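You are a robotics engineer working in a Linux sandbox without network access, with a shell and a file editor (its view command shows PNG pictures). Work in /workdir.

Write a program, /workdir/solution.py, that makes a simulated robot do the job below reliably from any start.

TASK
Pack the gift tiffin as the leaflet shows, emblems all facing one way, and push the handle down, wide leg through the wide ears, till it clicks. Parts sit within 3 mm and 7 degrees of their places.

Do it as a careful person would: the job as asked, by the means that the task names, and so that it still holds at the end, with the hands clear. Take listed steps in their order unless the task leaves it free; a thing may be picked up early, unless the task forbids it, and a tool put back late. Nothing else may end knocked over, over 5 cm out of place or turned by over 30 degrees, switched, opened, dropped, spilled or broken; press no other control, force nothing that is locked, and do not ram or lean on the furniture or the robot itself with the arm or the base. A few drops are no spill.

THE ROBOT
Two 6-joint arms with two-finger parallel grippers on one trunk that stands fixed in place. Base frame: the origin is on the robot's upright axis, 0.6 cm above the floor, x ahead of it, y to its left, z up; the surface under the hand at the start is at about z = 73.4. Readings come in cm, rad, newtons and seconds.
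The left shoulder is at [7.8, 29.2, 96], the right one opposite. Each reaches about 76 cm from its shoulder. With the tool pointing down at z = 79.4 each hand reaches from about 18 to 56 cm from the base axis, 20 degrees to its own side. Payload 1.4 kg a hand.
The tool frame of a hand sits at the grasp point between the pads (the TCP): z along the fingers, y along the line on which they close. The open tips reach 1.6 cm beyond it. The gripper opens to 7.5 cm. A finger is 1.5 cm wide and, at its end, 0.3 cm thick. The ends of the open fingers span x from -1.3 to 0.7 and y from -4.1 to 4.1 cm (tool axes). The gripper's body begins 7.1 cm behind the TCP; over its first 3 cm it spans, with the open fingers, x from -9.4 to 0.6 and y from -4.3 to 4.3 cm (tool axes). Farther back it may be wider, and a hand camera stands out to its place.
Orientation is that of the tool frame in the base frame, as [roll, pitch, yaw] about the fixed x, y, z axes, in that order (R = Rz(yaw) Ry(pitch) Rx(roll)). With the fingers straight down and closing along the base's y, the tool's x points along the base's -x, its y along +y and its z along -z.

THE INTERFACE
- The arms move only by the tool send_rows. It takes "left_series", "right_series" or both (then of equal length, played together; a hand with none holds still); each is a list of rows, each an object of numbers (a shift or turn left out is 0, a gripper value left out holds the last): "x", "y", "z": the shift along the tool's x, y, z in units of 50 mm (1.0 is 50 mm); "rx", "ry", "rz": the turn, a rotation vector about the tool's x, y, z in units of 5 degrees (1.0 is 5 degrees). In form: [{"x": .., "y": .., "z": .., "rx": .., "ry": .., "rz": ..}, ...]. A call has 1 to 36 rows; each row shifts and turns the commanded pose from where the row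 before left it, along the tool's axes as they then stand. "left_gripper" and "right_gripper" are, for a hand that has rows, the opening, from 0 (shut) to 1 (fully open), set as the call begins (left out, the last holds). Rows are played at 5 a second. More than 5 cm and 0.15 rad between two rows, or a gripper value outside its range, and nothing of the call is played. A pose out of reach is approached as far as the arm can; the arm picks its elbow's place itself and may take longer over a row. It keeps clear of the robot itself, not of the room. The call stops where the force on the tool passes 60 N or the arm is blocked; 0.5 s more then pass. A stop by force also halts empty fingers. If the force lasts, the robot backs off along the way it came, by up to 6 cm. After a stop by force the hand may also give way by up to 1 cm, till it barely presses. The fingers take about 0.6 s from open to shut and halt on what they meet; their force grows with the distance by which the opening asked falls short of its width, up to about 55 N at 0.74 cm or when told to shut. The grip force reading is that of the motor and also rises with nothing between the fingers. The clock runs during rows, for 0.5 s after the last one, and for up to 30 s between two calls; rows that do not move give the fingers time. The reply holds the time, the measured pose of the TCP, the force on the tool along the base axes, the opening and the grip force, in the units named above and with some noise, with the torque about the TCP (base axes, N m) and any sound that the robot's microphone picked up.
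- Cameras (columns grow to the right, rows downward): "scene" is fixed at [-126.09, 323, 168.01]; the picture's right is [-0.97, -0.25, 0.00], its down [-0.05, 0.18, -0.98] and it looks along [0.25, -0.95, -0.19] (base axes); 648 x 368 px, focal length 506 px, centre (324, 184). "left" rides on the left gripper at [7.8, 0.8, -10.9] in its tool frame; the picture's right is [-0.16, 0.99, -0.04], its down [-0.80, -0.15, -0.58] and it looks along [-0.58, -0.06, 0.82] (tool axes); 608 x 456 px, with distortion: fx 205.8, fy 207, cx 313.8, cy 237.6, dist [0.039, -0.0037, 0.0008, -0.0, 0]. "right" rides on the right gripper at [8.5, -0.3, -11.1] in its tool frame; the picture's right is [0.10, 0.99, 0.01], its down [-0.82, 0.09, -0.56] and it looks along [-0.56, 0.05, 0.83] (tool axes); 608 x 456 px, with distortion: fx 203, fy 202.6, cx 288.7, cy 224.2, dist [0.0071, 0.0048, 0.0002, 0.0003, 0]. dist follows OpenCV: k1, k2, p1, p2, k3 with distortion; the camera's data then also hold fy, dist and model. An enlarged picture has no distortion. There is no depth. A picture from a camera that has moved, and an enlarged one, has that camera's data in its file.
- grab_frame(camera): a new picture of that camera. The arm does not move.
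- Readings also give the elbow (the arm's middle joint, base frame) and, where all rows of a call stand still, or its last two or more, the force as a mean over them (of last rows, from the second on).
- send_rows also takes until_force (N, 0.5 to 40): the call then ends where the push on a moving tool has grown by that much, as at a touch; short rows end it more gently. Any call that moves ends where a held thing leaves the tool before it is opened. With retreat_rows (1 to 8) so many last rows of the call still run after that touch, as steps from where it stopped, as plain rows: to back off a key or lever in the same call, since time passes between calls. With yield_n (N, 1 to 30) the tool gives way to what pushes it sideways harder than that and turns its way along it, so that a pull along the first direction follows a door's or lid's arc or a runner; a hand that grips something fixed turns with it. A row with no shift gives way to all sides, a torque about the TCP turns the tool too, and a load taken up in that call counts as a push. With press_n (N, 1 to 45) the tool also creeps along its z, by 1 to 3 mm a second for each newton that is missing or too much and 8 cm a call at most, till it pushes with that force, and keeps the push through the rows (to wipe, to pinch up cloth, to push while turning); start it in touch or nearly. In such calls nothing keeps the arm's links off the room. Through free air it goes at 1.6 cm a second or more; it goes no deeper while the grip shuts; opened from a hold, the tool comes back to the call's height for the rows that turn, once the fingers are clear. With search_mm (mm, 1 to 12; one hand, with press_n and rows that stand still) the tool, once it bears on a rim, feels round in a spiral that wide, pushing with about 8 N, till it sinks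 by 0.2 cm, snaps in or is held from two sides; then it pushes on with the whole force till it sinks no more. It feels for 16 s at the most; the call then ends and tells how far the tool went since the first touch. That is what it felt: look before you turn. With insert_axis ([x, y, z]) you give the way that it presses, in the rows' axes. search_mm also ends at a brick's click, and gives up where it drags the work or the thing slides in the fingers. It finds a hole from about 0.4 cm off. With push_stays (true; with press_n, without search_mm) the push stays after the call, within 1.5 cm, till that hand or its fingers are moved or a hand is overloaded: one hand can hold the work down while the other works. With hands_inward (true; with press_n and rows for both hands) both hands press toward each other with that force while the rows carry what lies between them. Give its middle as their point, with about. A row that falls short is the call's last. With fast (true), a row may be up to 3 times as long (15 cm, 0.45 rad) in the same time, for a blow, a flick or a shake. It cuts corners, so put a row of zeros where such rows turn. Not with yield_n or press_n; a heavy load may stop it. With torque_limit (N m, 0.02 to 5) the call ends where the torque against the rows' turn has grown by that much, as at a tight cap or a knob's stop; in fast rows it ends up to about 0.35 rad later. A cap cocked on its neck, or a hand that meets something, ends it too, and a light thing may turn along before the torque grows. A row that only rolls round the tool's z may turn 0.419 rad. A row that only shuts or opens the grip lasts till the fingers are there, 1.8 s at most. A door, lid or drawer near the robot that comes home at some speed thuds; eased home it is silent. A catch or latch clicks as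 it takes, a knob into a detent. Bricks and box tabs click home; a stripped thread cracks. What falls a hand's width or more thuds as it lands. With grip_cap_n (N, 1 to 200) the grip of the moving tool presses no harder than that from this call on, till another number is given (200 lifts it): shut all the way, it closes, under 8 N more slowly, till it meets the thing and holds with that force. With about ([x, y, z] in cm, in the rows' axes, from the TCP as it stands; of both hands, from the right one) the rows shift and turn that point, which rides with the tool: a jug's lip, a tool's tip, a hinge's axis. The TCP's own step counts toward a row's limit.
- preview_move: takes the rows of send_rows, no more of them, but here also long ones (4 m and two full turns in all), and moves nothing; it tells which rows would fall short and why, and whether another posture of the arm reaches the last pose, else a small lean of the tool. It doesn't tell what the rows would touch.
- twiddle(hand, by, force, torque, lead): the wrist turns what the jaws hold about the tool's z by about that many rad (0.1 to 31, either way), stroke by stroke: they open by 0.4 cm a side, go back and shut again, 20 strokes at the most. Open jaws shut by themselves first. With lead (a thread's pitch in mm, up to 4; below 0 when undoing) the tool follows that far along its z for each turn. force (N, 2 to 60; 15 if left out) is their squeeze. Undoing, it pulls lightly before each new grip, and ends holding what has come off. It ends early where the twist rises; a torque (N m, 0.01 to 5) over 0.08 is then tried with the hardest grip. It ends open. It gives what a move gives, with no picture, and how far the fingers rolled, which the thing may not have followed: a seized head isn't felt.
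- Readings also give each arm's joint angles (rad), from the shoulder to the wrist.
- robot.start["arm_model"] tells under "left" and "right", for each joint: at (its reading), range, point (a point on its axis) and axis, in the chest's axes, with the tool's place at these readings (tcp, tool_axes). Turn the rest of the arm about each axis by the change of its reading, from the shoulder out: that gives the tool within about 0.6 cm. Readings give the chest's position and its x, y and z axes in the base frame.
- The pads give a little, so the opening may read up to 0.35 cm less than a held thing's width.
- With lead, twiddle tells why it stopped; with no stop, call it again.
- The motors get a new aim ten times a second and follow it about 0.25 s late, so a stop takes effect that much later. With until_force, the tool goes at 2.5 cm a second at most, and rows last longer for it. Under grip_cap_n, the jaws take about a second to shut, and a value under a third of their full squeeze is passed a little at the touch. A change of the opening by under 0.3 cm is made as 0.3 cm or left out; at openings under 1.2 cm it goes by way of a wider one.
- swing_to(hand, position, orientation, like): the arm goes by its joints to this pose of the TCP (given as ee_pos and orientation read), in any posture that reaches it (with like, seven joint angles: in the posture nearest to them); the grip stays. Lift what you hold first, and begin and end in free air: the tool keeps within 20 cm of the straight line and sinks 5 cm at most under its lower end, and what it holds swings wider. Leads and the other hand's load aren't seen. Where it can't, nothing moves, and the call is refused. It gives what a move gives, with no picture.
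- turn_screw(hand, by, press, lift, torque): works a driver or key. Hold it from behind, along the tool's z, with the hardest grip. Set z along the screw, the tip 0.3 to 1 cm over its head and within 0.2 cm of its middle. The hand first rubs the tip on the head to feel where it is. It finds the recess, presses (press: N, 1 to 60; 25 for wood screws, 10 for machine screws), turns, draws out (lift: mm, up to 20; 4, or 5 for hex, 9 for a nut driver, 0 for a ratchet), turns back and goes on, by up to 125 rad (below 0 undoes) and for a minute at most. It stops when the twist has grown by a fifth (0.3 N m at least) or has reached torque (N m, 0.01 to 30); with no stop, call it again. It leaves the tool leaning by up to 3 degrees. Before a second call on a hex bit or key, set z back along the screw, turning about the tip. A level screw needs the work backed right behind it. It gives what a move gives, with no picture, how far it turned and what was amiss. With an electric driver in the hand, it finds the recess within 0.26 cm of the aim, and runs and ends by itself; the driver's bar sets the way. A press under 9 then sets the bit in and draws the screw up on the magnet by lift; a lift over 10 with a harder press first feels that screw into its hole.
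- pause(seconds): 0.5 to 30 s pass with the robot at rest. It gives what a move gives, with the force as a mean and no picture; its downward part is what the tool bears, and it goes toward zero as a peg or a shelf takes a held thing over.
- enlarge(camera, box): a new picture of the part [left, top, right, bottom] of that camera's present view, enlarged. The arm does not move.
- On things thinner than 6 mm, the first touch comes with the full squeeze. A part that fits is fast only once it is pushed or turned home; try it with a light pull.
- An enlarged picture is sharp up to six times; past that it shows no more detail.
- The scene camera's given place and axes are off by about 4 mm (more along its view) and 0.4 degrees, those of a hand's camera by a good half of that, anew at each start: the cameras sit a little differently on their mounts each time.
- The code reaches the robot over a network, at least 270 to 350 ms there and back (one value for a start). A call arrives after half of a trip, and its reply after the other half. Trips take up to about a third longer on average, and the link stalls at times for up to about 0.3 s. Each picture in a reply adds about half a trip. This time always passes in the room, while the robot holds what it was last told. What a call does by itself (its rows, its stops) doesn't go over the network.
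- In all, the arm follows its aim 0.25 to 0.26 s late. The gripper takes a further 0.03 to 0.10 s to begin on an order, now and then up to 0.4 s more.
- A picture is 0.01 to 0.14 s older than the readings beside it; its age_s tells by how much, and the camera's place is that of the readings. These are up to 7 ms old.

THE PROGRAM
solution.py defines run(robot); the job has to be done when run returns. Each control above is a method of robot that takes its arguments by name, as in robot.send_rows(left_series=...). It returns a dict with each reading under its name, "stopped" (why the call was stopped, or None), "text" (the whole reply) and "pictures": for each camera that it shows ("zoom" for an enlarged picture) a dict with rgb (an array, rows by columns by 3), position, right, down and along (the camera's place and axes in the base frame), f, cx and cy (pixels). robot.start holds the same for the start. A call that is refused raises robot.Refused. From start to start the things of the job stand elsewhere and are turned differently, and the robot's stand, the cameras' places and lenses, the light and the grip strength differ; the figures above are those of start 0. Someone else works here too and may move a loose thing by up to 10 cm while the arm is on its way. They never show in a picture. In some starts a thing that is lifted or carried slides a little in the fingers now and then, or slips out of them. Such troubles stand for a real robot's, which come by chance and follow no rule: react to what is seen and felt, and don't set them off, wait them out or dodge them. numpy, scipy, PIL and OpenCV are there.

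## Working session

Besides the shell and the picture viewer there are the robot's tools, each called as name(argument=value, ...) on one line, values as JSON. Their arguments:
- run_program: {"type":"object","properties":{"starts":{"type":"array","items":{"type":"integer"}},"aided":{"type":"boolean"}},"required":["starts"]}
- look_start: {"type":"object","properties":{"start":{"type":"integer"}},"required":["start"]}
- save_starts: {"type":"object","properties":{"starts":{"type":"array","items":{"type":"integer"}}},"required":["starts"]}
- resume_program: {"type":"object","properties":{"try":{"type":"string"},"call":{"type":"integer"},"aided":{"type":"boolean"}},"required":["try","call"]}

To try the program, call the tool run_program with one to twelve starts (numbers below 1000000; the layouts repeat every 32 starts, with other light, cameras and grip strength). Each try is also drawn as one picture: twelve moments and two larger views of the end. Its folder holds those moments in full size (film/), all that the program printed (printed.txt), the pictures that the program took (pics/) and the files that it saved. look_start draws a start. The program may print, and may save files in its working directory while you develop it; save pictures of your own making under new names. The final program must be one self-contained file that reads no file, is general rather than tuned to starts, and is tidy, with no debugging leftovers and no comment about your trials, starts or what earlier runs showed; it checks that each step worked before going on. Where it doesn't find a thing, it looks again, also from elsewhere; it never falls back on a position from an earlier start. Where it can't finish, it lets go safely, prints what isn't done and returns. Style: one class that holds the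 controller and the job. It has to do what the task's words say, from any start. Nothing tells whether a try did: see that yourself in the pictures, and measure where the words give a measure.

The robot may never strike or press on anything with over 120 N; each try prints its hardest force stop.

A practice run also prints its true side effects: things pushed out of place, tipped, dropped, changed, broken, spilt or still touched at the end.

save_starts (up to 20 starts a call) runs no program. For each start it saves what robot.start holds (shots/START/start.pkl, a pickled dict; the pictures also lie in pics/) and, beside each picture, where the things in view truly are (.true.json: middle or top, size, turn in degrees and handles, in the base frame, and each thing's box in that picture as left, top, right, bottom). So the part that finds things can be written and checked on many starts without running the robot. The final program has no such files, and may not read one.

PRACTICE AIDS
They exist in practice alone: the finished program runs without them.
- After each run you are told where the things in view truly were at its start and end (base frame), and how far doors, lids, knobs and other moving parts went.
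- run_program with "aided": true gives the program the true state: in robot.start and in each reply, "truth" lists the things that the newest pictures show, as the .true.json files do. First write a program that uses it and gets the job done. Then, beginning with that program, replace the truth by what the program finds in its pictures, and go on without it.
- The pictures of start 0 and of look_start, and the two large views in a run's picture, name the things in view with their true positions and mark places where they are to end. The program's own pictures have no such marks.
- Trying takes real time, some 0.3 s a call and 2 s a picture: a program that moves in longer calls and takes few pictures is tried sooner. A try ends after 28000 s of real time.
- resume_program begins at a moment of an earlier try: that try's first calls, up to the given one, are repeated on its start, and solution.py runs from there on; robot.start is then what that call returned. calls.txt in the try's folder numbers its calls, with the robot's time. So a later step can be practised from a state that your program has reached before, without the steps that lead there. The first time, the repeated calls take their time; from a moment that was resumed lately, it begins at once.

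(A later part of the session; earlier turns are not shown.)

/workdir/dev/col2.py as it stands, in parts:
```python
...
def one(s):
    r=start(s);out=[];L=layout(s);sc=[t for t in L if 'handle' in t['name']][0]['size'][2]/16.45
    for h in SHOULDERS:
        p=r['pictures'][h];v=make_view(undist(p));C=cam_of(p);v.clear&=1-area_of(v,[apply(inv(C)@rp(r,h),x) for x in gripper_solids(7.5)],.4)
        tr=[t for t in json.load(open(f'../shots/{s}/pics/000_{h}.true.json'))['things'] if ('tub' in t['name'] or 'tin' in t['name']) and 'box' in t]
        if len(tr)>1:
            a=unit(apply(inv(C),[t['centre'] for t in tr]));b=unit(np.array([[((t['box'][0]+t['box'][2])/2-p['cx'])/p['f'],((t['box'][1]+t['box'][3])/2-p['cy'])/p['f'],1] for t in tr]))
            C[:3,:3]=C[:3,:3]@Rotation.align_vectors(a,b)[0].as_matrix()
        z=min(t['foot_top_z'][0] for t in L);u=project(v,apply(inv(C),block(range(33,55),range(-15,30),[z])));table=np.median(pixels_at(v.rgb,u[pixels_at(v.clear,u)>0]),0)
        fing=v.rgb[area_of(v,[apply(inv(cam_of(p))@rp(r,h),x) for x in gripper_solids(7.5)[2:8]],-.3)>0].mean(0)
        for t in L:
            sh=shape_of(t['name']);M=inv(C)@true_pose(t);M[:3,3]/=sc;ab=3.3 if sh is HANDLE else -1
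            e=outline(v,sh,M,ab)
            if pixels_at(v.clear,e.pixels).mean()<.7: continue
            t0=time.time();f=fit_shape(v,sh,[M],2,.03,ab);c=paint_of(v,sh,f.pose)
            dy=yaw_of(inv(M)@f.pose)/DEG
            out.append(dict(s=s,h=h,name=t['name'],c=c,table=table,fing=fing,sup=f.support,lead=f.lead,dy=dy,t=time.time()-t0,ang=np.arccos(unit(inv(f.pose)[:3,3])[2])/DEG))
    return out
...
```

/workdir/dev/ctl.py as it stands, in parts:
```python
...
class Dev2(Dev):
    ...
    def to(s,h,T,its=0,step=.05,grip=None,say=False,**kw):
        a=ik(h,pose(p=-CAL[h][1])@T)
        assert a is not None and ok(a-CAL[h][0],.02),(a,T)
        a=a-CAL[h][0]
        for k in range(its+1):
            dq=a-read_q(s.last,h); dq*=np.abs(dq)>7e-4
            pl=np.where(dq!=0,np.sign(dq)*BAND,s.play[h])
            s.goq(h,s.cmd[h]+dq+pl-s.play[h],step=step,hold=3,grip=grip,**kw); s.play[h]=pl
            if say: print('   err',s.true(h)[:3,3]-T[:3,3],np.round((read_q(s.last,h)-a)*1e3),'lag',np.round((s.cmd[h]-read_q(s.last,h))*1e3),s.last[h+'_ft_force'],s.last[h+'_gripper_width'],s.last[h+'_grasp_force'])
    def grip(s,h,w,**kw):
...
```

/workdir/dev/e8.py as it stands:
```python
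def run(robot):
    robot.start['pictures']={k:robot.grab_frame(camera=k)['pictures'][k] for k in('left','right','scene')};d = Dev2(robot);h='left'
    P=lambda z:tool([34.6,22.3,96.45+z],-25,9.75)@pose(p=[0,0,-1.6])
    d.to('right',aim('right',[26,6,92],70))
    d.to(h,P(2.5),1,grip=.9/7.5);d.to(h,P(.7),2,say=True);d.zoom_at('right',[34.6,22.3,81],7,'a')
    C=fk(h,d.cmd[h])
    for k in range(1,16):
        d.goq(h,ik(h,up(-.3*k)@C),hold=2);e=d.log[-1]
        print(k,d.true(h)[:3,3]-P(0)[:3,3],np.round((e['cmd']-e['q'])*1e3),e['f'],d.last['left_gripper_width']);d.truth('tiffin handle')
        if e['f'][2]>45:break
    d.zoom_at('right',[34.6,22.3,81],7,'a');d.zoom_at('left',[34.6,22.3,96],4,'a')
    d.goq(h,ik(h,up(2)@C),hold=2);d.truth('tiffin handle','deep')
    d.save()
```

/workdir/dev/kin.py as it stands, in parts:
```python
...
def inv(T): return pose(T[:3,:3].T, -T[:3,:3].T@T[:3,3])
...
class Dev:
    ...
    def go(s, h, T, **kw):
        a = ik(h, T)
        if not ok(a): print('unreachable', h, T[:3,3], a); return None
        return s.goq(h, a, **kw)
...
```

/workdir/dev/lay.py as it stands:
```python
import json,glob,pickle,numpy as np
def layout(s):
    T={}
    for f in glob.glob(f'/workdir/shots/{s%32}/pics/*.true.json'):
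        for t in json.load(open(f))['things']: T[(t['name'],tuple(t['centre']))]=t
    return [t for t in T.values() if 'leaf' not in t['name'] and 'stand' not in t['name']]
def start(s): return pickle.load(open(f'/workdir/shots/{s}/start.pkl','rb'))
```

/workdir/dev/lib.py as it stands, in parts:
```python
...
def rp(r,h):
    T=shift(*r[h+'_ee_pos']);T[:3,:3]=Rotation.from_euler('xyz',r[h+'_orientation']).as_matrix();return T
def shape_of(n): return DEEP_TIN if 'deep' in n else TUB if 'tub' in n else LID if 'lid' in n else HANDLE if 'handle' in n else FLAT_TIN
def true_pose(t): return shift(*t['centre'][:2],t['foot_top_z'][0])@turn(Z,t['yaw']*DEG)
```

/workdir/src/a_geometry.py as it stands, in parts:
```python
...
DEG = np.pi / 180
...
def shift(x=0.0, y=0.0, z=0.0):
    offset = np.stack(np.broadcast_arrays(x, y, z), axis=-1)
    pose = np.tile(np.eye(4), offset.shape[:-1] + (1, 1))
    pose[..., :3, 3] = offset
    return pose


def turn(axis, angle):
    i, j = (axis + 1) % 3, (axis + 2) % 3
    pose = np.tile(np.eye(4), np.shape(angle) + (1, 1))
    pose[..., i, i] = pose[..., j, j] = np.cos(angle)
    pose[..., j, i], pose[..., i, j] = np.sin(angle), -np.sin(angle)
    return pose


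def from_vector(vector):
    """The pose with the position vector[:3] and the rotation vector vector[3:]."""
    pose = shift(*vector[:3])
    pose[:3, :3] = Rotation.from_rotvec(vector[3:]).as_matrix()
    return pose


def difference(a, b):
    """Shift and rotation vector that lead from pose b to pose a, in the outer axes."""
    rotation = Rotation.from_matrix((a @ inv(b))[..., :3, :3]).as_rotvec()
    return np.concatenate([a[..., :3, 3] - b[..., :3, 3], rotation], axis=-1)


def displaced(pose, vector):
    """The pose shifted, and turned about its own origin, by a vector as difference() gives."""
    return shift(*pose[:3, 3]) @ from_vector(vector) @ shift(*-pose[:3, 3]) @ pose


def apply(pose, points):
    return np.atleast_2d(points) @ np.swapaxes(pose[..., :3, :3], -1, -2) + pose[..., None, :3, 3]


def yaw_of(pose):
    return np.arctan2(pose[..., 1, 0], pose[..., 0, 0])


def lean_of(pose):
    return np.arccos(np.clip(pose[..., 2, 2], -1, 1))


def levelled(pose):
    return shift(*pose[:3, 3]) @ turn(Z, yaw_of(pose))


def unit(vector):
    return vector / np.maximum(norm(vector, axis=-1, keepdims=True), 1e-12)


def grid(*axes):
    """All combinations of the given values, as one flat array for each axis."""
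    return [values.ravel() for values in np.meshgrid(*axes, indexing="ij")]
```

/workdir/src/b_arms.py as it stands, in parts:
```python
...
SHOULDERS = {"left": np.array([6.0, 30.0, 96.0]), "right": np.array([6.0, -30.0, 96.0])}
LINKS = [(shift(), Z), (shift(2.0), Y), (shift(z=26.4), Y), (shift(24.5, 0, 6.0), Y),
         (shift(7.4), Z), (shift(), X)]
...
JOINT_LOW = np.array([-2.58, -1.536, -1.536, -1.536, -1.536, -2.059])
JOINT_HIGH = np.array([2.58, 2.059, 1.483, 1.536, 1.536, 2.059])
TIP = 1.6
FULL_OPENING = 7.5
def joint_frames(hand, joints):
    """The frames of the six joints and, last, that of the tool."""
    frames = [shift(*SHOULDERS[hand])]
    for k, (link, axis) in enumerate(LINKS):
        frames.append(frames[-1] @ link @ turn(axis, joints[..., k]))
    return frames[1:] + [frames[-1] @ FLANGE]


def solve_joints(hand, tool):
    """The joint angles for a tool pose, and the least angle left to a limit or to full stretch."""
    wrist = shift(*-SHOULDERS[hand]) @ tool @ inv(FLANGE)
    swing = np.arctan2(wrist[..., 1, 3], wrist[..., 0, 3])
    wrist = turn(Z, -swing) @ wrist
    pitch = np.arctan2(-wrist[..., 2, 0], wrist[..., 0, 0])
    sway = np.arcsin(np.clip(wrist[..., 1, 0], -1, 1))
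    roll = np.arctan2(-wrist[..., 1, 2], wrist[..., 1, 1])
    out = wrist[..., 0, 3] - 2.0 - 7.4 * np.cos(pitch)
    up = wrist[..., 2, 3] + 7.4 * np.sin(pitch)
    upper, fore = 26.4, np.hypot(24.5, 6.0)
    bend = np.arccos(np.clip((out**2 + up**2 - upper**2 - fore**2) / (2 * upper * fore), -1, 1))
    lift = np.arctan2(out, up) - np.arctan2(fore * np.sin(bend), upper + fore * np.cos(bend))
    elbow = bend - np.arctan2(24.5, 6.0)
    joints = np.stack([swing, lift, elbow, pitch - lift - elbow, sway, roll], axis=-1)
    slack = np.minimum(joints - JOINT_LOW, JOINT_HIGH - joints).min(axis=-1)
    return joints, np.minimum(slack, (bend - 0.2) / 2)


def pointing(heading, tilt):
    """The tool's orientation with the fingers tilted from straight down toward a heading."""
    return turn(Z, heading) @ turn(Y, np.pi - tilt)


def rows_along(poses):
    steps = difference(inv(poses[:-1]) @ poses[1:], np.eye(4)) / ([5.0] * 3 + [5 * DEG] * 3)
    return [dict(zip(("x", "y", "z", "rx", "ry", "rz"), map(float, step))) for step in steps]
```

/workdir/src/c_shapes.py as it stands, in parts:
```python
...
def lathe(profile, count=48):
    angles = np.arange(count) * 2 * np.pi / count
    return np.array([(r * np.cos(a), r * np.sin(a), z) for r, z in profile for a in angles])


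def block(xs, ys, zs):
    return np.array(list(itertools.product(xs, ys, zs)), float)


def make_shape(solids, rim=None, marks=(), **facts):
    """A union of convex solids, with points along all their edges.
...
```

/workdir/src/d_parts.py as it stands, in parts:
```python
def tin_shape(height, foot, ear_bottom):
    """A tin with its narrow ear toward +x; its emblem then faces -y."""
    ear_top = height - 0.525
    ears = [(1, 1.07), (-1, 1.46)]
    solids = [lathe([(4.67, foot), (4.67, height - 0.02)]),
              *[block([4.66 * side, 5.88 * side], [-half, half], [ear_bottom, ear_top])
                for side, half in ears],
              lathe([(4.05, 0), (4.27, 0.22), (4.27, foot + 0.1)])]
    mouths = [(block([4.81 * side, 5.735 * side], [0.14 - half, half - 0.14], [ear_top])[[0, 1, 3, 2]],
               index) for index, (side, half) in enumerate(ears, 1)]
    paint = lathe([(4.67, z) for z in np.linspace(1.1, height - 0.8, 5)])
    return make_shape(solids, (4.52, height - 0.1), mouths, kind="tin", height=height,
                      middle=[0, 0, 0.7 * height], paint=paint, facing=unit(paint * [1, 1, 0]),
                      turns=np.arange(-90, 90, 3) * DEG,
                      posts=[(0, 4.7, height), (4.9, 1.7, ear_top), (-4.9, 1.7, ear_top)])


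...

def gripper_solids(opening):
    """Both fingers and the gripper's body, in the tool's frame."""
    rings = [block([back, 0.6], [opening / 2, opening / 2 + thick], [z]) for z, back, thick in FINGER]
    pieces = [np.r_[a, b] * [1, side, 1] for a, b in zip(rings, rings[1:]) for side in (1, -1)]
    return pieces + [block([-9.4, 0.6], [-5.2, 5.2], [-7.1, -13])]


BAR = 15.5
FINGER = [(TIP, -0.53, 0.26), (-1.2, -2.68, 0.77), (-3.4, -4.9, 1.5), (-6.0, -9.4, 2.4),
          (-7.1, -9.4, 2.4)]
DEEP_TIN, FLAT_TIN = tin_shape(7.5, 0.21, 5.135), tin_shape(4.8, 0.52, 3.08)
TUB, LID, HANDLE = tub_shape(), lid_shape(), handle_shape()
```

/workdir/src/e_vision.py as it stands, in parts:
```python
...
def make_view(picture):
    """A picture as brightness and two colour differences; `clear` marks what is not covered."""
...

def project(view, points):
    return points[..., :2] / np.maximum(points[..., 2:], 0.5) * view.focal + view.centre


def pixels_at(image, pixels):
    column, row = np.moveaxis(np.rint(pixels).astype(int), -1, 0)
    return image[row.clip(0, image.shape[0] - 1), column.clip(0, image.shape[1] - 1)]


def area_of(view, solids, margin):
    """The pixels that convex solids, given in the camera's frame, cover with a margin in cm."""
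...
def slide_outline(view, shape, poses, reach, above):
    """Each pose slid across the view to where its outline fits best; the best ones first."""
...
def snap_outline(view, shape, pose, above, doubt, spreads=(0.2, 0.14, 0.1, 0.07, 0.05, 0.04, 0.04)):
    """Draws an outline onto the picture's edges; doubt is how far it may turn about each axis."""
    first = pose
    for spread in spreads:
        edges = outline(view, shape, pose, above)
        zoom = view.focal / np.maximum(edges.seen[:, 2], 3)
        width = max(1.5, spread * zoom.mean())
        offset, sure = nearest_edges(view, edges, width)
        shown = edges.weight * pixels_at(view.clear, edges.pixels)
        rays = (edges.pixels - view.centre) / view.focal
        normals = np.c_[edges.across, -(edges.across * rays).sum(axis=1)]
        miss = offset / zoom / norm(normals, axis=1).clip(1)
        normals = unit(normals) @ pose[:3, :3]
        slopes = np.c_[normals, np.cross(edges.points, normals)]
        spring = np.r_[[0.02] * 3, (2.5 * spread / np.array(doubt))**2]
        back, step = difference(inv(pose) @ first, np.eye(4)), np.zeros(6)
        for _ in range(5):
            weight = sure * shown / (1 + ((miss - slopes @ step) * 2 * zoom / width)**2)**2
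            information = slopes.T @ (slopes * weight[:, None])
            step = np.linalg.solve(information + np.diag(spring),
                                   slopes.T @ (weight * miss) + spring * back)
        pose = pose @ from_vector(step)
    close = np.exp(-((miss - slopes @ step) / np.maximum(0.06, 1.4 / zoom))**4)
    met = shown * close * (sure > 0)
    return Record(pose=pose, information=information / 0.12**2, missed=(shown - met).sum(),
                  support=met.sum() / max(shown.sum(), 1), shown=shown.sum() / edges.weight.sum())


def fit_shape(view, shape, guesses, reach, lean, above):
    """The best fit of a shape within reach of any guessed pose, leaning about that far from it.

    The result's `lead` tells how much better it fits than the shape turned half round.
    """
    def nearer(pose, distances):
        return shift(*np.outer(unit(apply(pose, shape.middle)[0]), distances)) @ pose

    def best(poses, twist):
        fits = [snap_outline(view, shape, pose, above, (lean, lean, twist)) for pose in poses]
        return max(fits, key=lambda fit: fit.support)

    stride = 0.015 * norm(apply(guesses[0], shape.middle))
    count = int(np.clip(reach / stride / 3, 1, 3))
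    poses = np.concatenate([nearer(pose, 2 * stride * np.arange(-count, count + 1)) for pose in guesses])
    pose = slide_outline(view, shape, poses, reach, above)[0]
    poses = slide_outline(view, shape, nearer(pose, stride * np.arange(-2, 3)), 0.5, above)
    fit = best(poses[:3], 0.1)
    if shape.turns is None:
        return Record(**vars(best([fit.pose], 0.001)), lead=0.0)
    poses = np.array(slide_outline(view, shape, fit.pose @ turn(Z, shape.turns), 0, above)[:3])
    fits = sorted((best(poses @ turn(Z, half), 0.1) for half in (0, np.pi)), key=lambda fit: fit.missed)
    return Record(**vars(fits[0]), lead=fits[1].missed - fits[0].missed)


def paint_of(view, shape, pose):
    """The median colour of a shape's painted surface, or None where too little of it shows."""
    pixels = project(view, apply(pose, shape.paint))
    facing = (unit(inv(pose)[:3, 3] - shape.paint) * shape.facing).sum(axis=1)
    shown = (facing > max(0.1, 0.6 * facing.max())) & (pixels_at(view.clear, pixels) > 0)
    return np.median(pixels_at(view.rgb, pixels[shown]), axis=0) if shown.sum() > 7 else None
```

View /workdir/v/a.png

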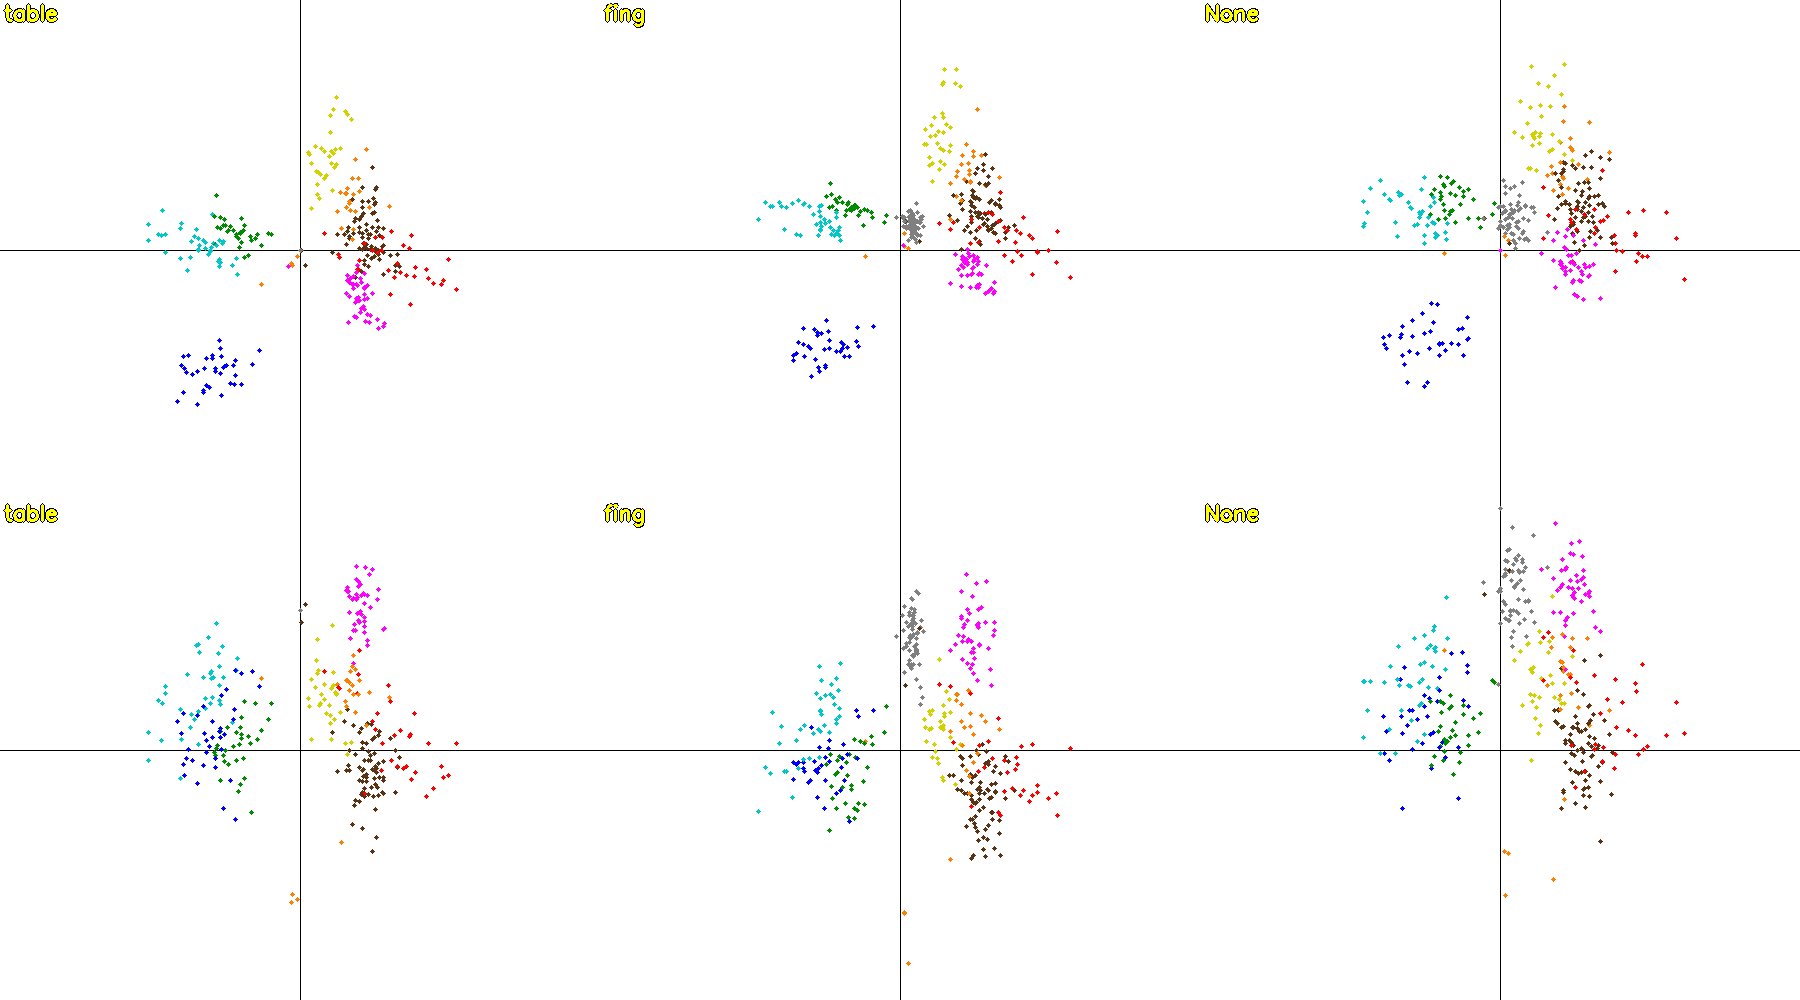

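```bash
cd /workdir/src && python3 - <<'E'
s=open('e_vision.py').read()
s=s.replace("missed=(shown - met).sum(),\n","merit=(met - 0.45 * shown).sum(),\n")
a=s.index("def fit_shape");b=s.index("def paint_of")
s=s[:a]+'''def fit_shape(view, shape, guesses, reach, lean, above, rough=False):
    """The best fit of a shape within reach of any guessed pose, leaning about that far from it.

    Unless rough, a shape with a wide and a narrow end is also tried turned. The result's `lead`
    then tells how much better it fits than its `reverse`, which is turned half round.
    """
    def nearer(pose, distances):
        return shift(*np.outer(unit(apply(pose, shape.middle)[0]), distances)) @ pose

    def best(poses):
        doubt = lean, lean, 0.001 if shape.turns is None else 0.1
        return max((snap_outline(view, shape, pose, above, doubt) for pose in poses),
                   key=lambda fit: fit.merit)

    stride = 0.015 * norm(apply(guesses[0], shape.middle))
    count = int(np.clip(reach / stride / 2, 1, 3))
    distances = 2 * stride * np.arange(-count, count + 1)
    poses = np.concatenate([nearer(pose, distances) for pose in guesses])
    pose = slide_outline(view, shape, poses, reach, above)[0]
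    poses = slide_outline(view, shape, nearer(pose, stride * np.arange(-2, 3)), 0.5, above)
    if rough:
        return best(poses[:1])
    fit = best([best([*poses[:3], guesses[0]]).pose])
    if shape.turns is not None:
        poses = slide_outline(view, shape, fit.pose @ turn(Z, shape.turns), 0, above)[:3]
        fit, reverse = sorted((best(np.array([fit.pose, *poses]) @ turn(Z, half))
                               for half in (0, np.pi)), key=lambda fit: -fit.merit)
        fit.lead, fit.reverse = fit.merit - reverse.merit, reverse
    return fit


'''+s[b:]+'''def tint_of(rgb, table):
    """Red over green, green over blue and brightness, as logarithms and against the table's."""
    logs = np.log((rgb + 5) / (table + 5))
    return logs @ np.array([[1, 0, 1 / 3], [-1, 1, 1 / 3], [0, -1, 1 / 3]])


def unlikeness(tint, colour):
    """How far a tint is from a colour, in units of that colour's spread; greys are far from all."""
    middle, spread = COLOURS[colour]
    return norm((tint - middle) / spread, axis=-1) + 9 * (norm(tint[..., :2], axis=-1) < 0.11)


'''
open('e_vision.py','w').write(s)
s=open('d_parts.py').read().rstrip()+'''
FINGERTIPS = make_shape(gripper_solids(FULL_OPENING)[:2], middle=[0, 0, 0], turns=None)

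# Middle and spread of each paint, as tint_of() gives it.
COLOURS = {"green": ([-0.30, 0.09, -0.68], [0.11, 0.08, 0.25]),
           "teal": ([-0.48, 0.03, -0.45], [0.14, 0.08, 0.25]),
           "yellow": ([0.13, 0.48, -0.44], [0.07, 0.18, 0.25]),
           "red": ([0.48, -0.07, -0.68], [0.17, 0.11, 0.25]),
           "brown": ([0.33, 0.11, -0.80], [0.08, 0.13, 0.20]),
           "blue": ([-0.42, -0.61, -0.65], [0.13, 0.12, 0.22]),
           "pink": ([0.30, -0.23, 0.00], [0.07, 0.10, 0.18]),
           "wood": ([0.27, 0.27, -0.45], [0.07, 0.13, 0.22])}

# The leaflet's steps: each part, its paint, and how high it sits in the frame of the tin before it.
STEPS = [("deep tin", DEEP_TIN, "green", 0.0),
         ("first choco tub", TUB, "brown", 0.5),
         ("second choco tub", TUB, "brown", 3.6),
         ("yellow tin", FLAT_TIN, "yellow", 6.98),
         ("cheese tub", TUB, "blue", 0.5),
         ("red tin", FLAT_TIN, "red", 4.28),
         ("jam tub", TUB, "pink", 0.5),
         ("lid", LID, "teal", 4.28),
         ("handle", HANDLE, "wood", -5.65)]
STAND_FLOOR, STAND_TOP = 0.95, 4.1


'''
open('d_parts.py','w').write(s)
s=open('b_arms.py').read()
s=s.replace("def solve_joints(hand, tool):","def solve_joints(hand, tool, offsets=0.0):").replace("sway, roll], axis=-1)\n","sway, roll], axis=-1) - offsets\n")
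s+='''def straight(hand, start, end, pace=1.0):
    """Tool poses, one for each row, that ease along a line while the wrist's joints move evenly."""
    base = SHOULDERS[hand]
    ends = solve_joints(hand, np.array([start, end]))[0]
    swing, lift, elbow, wrist, sway, roll = ends[1] - ends[0]
    angle = max(norm(difference(end, start)[3:]), norm([lift + elbow + wrist, sway, 0.8 * roll]),
                abs(swing), 0.8 * abs(swing - roll))
    count = int(max(norm((end - start)[:3, 3]) / 2.4, angle / 0.065) / pace) + 1
    share = np.c_[np.arange(1, count + 1) / count]
    share = share**2 * (3 - 2 * share)
    poses = joint_frames(hand, ends[0] + share * (ends[1] - ends[0]))[-1]
    points = start[:3, 3] + share * (end - start)[:3, 3]
    poses = turn(Z, bearing(base, points) - bearing(base, poses[:, :3, 3])) @ poses
    poses[:, :3, 3] = points
    return poses


'''
open('b_arms.py','w').write(s)
s=open('a_geometry.py').read()
s=s.replace("def unit(",'''def bearing(origin, points):
    return np.arctan2(points[..., 1] - origin[1], points[..., 0] - origin[0])


def unit(''')
open('a_geometry.py','w').write(s)
E
cat > f_room.py <<'E'
# ---------------------------------------------------------------- Room to move

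BEAM_MIDDLE, BEAM_HALF = np.array([4.0, 0.0, 82.0]), np.array([12.5, 42.5, 3.5])
HOVER = 4.5
CARRY = 6.0
PARKING = {"left": 50 * DEG, "right": -40 * DEG}

# Hand, heading and tilt in degrees; the first five show the whole table.
LOOKOUTS = [("left", -15, 0), ("left", -10, 28), ("left", 50, 15), ("right", 25, 28),
            ("right", 15, 0), ("right", -15, 18), ("right", 40, 42), ("left", -30, 40),
            ("left", 20, 35), ("left", 20, -5), ("left", 70, 30)]


def hand_balls(opening, camera):
    """Balls that cover the hand and its camera: x, y, z and radius in the tool's frame."""
    fingers = [(x, side * (opening + thick) / 2, z, thick / 2) for z, back, thick in FINGER[:4]
               for x in np.linspace(back + thick / 2, 0.6 - thick / 2, int(2 - back / 2.5))
               for side in (1, -1)]
    body = [(x, y, -9.0, 2.8) for x in (-7.3, -1.7) for y in (-3.3, 3.3)]
    wrist = [(-4.4, 0, -13, 3.4), (-4.4, 0, -18, 4.0), (-4.4, 0, -24, 4.5)]
    return np.array(fingers + body + wrist + [(3, 0, -13, 1.0), (*apply(camera, [0, 0, -2])[0], 2.2)])


def clearance(room, balls, poses):
    """For each pose, the least gap between the balls that ride on it and the room.

    The room holds upright posts (x, y, radius, top), a floor, the robot's beam, and a fence round
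    the parts that slopes outward like the leaflet behind it.
    """
    points, radii = apply(poses, balls[:, :3]).astype(np.float32), balls[:, 3]
    x, y, z = np.moveaxis(points, -1, 0)
    beyond = (points[..., :2] @ room.fence[:, :2].T + room.fence[:, 2]).max(axis=-1)
    gaps = np.minimum(z - room.floor, 7.5 + 0.5 * (z - room.table) - beyond)
    gaps = np.minimum(gaps, norm((abs(points - BEAM_MIDDLE) - BEAM_HALF).clip(0), axis=-1))
    for post_x, post_y, radius, top in room.posts:
        aside, over = np.hypot(x - post_x, y - post_y) - radius, z - top
        gaps = np.minimum(gaps, np.hypot(aside.clip(0), over.clip(0)) + np.maximum(aside, over).clip(None, 0))
    return (gaps - radii).min(axis=-1)


def grasps_of(shape, scale, depth, tilts):
    """Tool poses in a part's frame, as [way to hold it, turn about a round part], and their costs."""
    def pinch(tilt, contact):
        ahead = contact * np.tan(tilt - 20 * DEG)
        rise = 0.6 * abs(np.sin(tilt)) - 0.2
        return shift(ahead, 0, shape.height * scale - depth + rise) @ pointing(0, tilt) @ shift(z=-TIP)

    tilts = np.array(tilts) * DEG
    if shape.kind == "handle":
        tilt, side, half = grid(tilts, [1, -1], [0, np.pi])
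        poses = shift(z=BAR * scale) @ turn(X, side * tilt) @ pointing(half, 0) @ shift(0.3, 0, depth - TIP)
        return poses[:, None], ((tilt - 50 * DEG) / (15 * DEG))**2
    if shape.kind == "tin":
        angle, half, side, tilt = grid([0, 44, 60, 75, 90, 105, 120, 136], [0, 180], [1, -1], tilts)
        wall = turn(Z, (angle + half) * DEG) @ shift(np.where(angle == 0, 5.1, 4.48) * scale)
        poses = wall @ turn(Z, side * 90 * DEG) @ pinch(tilt, depth)
        near_ear = np.where(angle == 0, 1.5, ((angle - 90) / 45)**4)
        return poses[:, None], ((tilt - 18 * DEG) / (20 * DEG))**2 + near_ear
    poses = turn(Z, np.arange(24) * 15 * DEG) @ pinch(tilts, depth / 2)[:, None]
    return poses, ((tilts - 20 * DEG) / (15 * DEG))**2


E
cat > g_job.py <<'E'
# ---------------------------------------------------------------- The job

# What may be wrong at first: log of the parts' size, the table's height, and for each arm its
# joint zeros, the joints' sag for each cm of overhang, its base and its camera's seat.
ARM_DOUBT = [0.015, 0.02, 0.015, 0.05, 0.05, 0.05, 1e-6, 3e-4, 2e-4, 1e-4, 1e-4, 1e-4,
             1.0, 1.0, 1.0, 0.05, 0.05, 0.05, 0.005, 0.005, 0.005]
MODEL_DOUBT = np.array([0.03, 1.2] + 2 * ARM_DOUBT)
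CAMERA_WANDER = np.array([0.05, 0.05, 0.07, 0.002, 0.002, 0.002])


class TiffinPacker:
    """Drives both arms through the job. A step that goes wrong raises RuntimeError."""

    def __init__(self, robot):
        self.robot, self.reading = robot, robot.start
        self.model = np.zeros(len(MODEL_DOUBT))
        self.spots, self.sightings, self.misfit = [], [], 0.0
        self.things = [Record(name=name, shape=shape, colour=colour, level=level, pose=None,
                              spot=None, lost=True, lead=0.0, packed=False,
                              rest=STAND_FLOOR if shape is HANDLE else 0.0)
                       for name, shape, colour, level in STEPS]
        self.stand = None
        self.footing = []
        self.clicked = False
        self.arms = []
        for index, name in enumerate(SHOULDERS):
            tool = self.read_tool(name)
            joints = solve_joints(name, tool)[0]
            lens = robot.start["pictures"][name]
            camera = inv(tool) @ camera_of(lens)
            self.arms.append(Record(
                name=name, wanted=joints, command=joints, lead=np.zeros(6), lens=make_view(lens),
                given_camera=camera, camera=camera, table_colour=None, opening=FULL_OPENING,
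                load=None, hold=None, parked=False, columns=2 + 21 * index + np.arange(21)))

    # ------------------------------------------------------------ Calibration

    @property
    def scale(self):
        return np.exp(self.model[0])

    @property
    def table(self):
        return 74.0 + self.model[1]

    def read_tool(self, name):
        rotation = Rotation.from_euler("xyz", self.reading[name + "_orientation"]).as_rotvec()
        return from_vector([*self.reading[name + "_ee_pos"], *rotation])

    def true_frames(self, arm, joints):
        zeros, sag, base, _ = np.split(self.model[arm.columns], [6, 12, 15])
        joints = joints + zeros + sag * overhangs(arm.name, joints)
        return shift(*base) @ np.array(joint_frames(arm.name, joints))

    def joints_for(self, arm, tool):
        """The joint readings at which the tool truly has this pose, and their slack."""
        zeros, sag, base, _ = np.split(self.model[arm.columns], [6, 12, 15])
        tool = shift(*-base) @ tool
        offsets = zeros + sag * overhangs(arm.name, solve_joints(arm.name, tool, zeros)[0])
        return solve_joints(arm.name, tool, offsets)

    def tool(self, arm):
        return self.true_frames(arm, solve_joints(arm.name, self.read_tool(arm.name))[0])[-1]

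    def aim(self, arm):
        return self.true_frames(arm, arm.wanted)[-1]

    def camera_seat(self, arm):
        return from_vector(self.model[arm.columns[15:]]) @ arm.camera

    def linearised(self, sighting):
        """Where a sighting puts its part, the slopes by the model, and the arm's and fit's noise."""
        frames = self.true_frames(sighting.arm, sighting.joints)
        camera = frames[-1] @ self.camera_seat(sighting.arm)
        pose = camera @ stretched(sighting.pose, self.scale)
        swings = motion_slopes(frames, pose[:3, 3])
        joints = np.transpose([swings[k][:, 3 + axis] for k, (_, axis) in enumerate(LINKS)])
        sag = joints * overhangs(sighting.arm.name, sighting.joints)
        ray = np.r_[(pose - camera)[:3, 3], 0, 0, 0]
        wander = motion_slopes([camera], pose[:3, 3])[0] * CAMERA_WANDER
        axes = np.kron(np.eye(2), pose[:3, :3])
        noise = axes @ sighting.covariance @ axes.T + np.outer(ray, ray) * 0.003**2
        return pose, np.c_[ray, joints, sag, np.eye(6, 3), swings[-1]], wander @ wander.T, noise

    def adjust(self):
        """One least-squares step on the model and the spots where parts stood; gives the misfit."""
        count = len(self.model)
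        terms = [(np.arange(count), np.eye(count), self.model, np.diag(MODEL_DOUBT**2))]
        for index, spot in enumerate(self.spots):
            spot.columns = count + 6 * index + np.arange(6)
            if spot.rest is not None:
                height = spot.rest * self.scale
                miss = [spot.pose[2, 3] - self.table - height, -spot.pose[1, 2], spot.pose[0, 2]]
                slopes = np.c_[[-height, 0, 0], [-1, 0, 0], np.eye(3)]
                terms.append(([0, 1, *spot.columns[2:5]], slopes, miss, np.diag(spot.play)**2))
        for sighting in self.sightings:
            spot = self.spots[sighting.spot]
            pose, slopes, wander, noise = self.linearised(sighting)
            miss = difference(pose, spot.pose)
            spot.latest = displaced(spot.pose, wander @ np.linalg.solve(wander + noise, miss))
            terms.append(([0, *sighting.arm.columns, *spot.columns], np.c_[slopes, -np.eye(6)],
                          miss, wander + noise))
        step, misfit = least_squares(terms, count + 6 * len(self.spots))
        self.model = self.model + step[:count]
        for spot in self.spots:
            spot.pose = displaced(spot.pose, step[spot.columns])
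        return misfit

    def record(self, view, thing, fit):
        """Adds a sighting at the part's last spot or else at a new one; False if neither fits."""
        loose = thing.shape.kind == "handle"
        fresh = Record(pose=view.camera @ stretched(fit.pose, self.scale), rest=thing.rest,
                       play=[0.15, 0.04, 0.04] if loose else [0.04, 0.003, 0.003])
        covariance = inv(fit.information + np.eye(6)) + np.diag([0.0] * 3 + [0.004**2] * 3)
        for spot in [len(self.spots)] if thing.spot is None else [thing.spot, len(self.spots)]:
            before = copy.deepcopy((self.model, self.spots))
            if spot == len(self.spots):
                self.spots.append(fresh)
            self.sightings.append(Record(arm=view.arm, joints=view.joints, spot=spot, pose=fit.pose,
                                         covariance=covariance))
            misfit = [self.adjust() for _ in range(3)][-1]
            if misfit < self.misfit + 40:
                self.misfit, thing.spot, thing.lost = misfit, spot, False
                for other in self.things:
                    if other.spot is not None:
                        other.pose = self.spots[other.spot].latest
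                if thing.rest in (0, STAND_FLOOR):
                    self.footing.append(spot)
                if thing.rest == STAND_FLOOR:
                    self.stand = spot
                view.camera = self.true_frames(view.arm, view.joints)[-1] @ self.camera_seat(view.arm)
                return True
            self.model, self.spots = before
            self.sightings.pop()
        return False

    # ------------------------------------------------------------ Seeing

    def solids_of(self, thing, pose):
        return [apply(pose, corners * self.scale) for corners in thing.shape.solids]

    def picture(self, arm, solids=None, margin=1.0):
        """A new view from a hand: all that it sees, or enlarged round the given solids."""
        size = np.array(arm.lens.clear.shape[::-1])
        low, high = 0 * size, size
        if solids is not None:
            points = apply(inv(self.tool(arm) @ self.camera_seat(arm)), np.vstack(solids))
            low = project(arm.lens, points - [margin, margin, 0]).min(axis=0).clip(0, size - 80)
            high = project(arm.lens, points + [margin, margin, 0]).max(axis=0).clip(low + 80, size)
        reply = self.robot.enlarge(camera=arm.name, box=[int(edge) for edge in (*low, *high)])
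        view = make_view(reply["pictures"]["zoom"])
        tool = camera_of(reply["pictures"]["zoom"]) @ inv(arm.given_camera)
        view.arm, view.joints = arm, solve_joints(arm.name, tool)[0]
        view.camera = self.true_frames(arm, view.joints)[-1] @ self.camera_seat(arm)
        return view

    def seat_camera(self, arm):
        """Finds the camera's true place on its hand by the fingertips, and the table's colour."""
        view = self.picture(arm, [apply(self.tool(arm), tip) for tip in FINGERTIPS.solids])
        fit = fit_shape(view, FINGERTIPS, [inv(arm.given_camera)], 1.0, 0.001, -1.1)
        error = (arm.given_camera @ fit.pose)[:3, 3]
        if fit.support > 0.6 and norm(error) < 1.3:
            arm.camera = shift(*-error) @ arm.given_camera
        lens = self.uncovered(Record(**vars(arm.lens), arm=arm))
        pixels = project(lens, apply(inv(view.camera), block(range(35, 58), range(-15, 30), [self.table])))
        arm.table_colour = np.median(pixels_at(lens.rgb, pixels[pixels_at(lens.clear, pixels) > 0]), axis=0)

    def uncovered(self, view, thing=None, pose=None):
        """The view without what the fingers cover, and what covers a part at the given pose."""
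        to_camera = inv(self.camera_seat(view.arm))
        opening = self.reading[view.arm.name + "_gripper_width"]
        covered = area_of(view, [apply(to_camera, piece) for piece in gripper_solids(opening)], 0.2)
        for other in self.things if thing else []:
            if other is thing or other.lost or other.packed and other.shape is TUB:
                continue
            mine, theirs = inv(view.camera) @ pose, inv(view.camera) @ other.pose
            inside = (inv(theirs) @ mine)[:3, 3] / self.scale
            if other.packed and norm(inside[:2]) < 2.5 and thing.shape is not HANDLE:
                if thing.shape is TUB and 0 < inside[2] < other.shape.height - TUB.height:
                    mouth = lathe([(4.42, other.shape.height)]) * self.scale
                    covered |= 1 - area_of(view, [apply(theirs, mouth)], -0.1)
            elif other is view.arm.load or (norm(apply(theirs, other.shape.middle))
                                            < norm(apply(mine, thing.shape.middle))):
                covered |= area_of(view, self.solids_of(other, theirs), 0.15)
        return Record(**{**vars(view), "clear": view.clear & (1 - covered)})

    def match(self, view, thing, guesses, reach, lean, rough=False):
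        """Fits a part near the guessed poses; None unless its outline and its paint are there."""
        view = self.uncovered(view, thing, guesses[0])
        above = STAND_TOP - thing.rest + 0.2 if thing.rest == STAND_FLOOR else -1.0
        if thing.shape.kind == "tin" and thing.rest != 0 and thing is not view.arm.load:
            above = 0.8
        poses = stretched(inv(view.camera) @ guesses, 1 / self.scale)
        if apply(poses[0], thing.shape.middle)[0, 2] < 6:
            return None
        fit = fit_shape(view, thing.shape, poses, reach, lean, above, rough)
        if fit.shown < 0.35 or fit.support < (0.45 if rough else 0.6):
            return None
        if thing.lost:
            paint = paint_of(view, thing.shape, fit.pose)
            if paint is None or fit.shown < 0.6:
                return None
            tint = tint_of(paint, view.arm.table_colour)
            rivals = [unlikeness(tint, other.colour) for other in self.things
                      if other.shape.kind == thing.shape.kind]
            if unlikeness(tint, thing.colour) > min(*rivals, 4.5):
                return None
        if thing.shape.turns is not None and not rough:
            agrees = fit.pose[:3, 0] @ poses[0][:3, 0]
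            earlier = 0.0 if thing.lost or abs(agrees) < 0.9 else np.sign(agrees) * min(thing.lead, 40)
            thing.lead = abs(fit.lead + earlier)
            return fit if fit.lead + earlier >= 0 else fit.reverse
        return fit

    def measure(self, view, thing, guess=None, reach=1.5):
        """Measures a standing part in a view; False if it is not there."""
        unsure = sum(sighting.arm is view.arm for sighting in self.sightings) < 3
        lean = 0.06 if unsure or thing.rest in (None, STAND_FLOOR) else 0.015
        guess = thing.pose if guess is None else guess
        fit = self.match(view, thing, [guess], 4.5 if unsure and not thing.lost else reach, lean)
        return fit is not None and self.record(view, thing, fit)

    def measure_load(self, view, reach):
        arm = view.arm
        guess = view.camera @ inv(self.camera_seat(arm)) @ arm.hold
        fit = self.match(view, arm.load, [guess], reach, 0.08)
        if fit is None:
            raise RuntimeError(f"the {arm.load.name} is not seen in the fingers")
        arm.hold = self.camera_seat(arm) @ stretched(fit.pose, self.scale)
        arm.load.pose = view.camera @ stretched(fit.pose, self.scale)

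    def look(self, arm, *things, reach=1.5):
        """Measures the load and the given parts in one picture; a missing part counts as lost."""
        shown = [*things, arm.load] if arm.load else things
        view = self.picture(arm, [solid for thing in shown for solid in self.solids_of(thing, thing.pose)], reach)
        if arm.load:
            self.measure_load(view, reach)
        for thing in things:
            if not self.measure(view, thing, reach=reach):
                thing.lost = True
                raise RuntimeError(f"the {thing.name} is not where it was")

    def patches(self, view, thing):
        """Places at which the part would stand, if a patch of its colour in the view were it."""
        paint = thing.shape.paint[:, 2].mean() * self.scale
        foot = self.table + (thing.rest or 0) * self.scale
        xs, ys = np.mgrid[8:84:0.4, -60:95:0.4]
        points = np.dstack([xs, ys, np.full_like(xs, foot + paint)])
        tint = tint_of(cv2.GaussianBlur(view.rgb, (0, 0), 1.0), view.arm.table_colour)
        alike = (unlikeness(tint, thing.colour) < 3) & (self.uncovered(view).clear > 0)
        share = pixels_at(alike, project(view, apply(inv(view.camera), points)))
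        share = cv2.GaussianBlur(np.float32(share), (0, 0), 4.5)
        share *= np.hypot(xs - 6, abs(ys) - 30) < 76
        for _ in range(8):
            best = np.unravel_index(share.argmax(), share.shape)
            if share[best] < 0.15:
                return
            share[np.hypot(xs - xs[best], ys - ys[best]) < 6] = 0
            behind = 3.5 * unit(points[best][:2] - view.camera[:2, 3]) * (thing.shape.kind == "tin")
            yield shift(*points[best][:2] + behind, foot)

    def search(self, arm):
        """Looks for all lost parts from where the hand is."""
        view = self.picture(arm)
        for thing in sorted((thing for thing in self.things if thing.lost),
                            key=lambda thing: thing.shape.kind != "tin"):
            yaws = np.arange(0, 180, 15 if thing.shape is HANDLE else 180) * DEG
            fits = [self.match(view, thing, place @ turn(Z, yaws), 3.5, 0.04, rough=True)
                    for place in self.patches(view, thing)]
            for fit in sorted(filter(None, fits), key=lambda fit: -fit.support)[:3]:
                guess = view.camera @ stretched(fit.pose, self.scale)
                taken = any(norm((other.pose - guess)[:2, 3]) < 4.5 for other in self.things
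                            if not other.lost and not other.packed and other is not arm.load)
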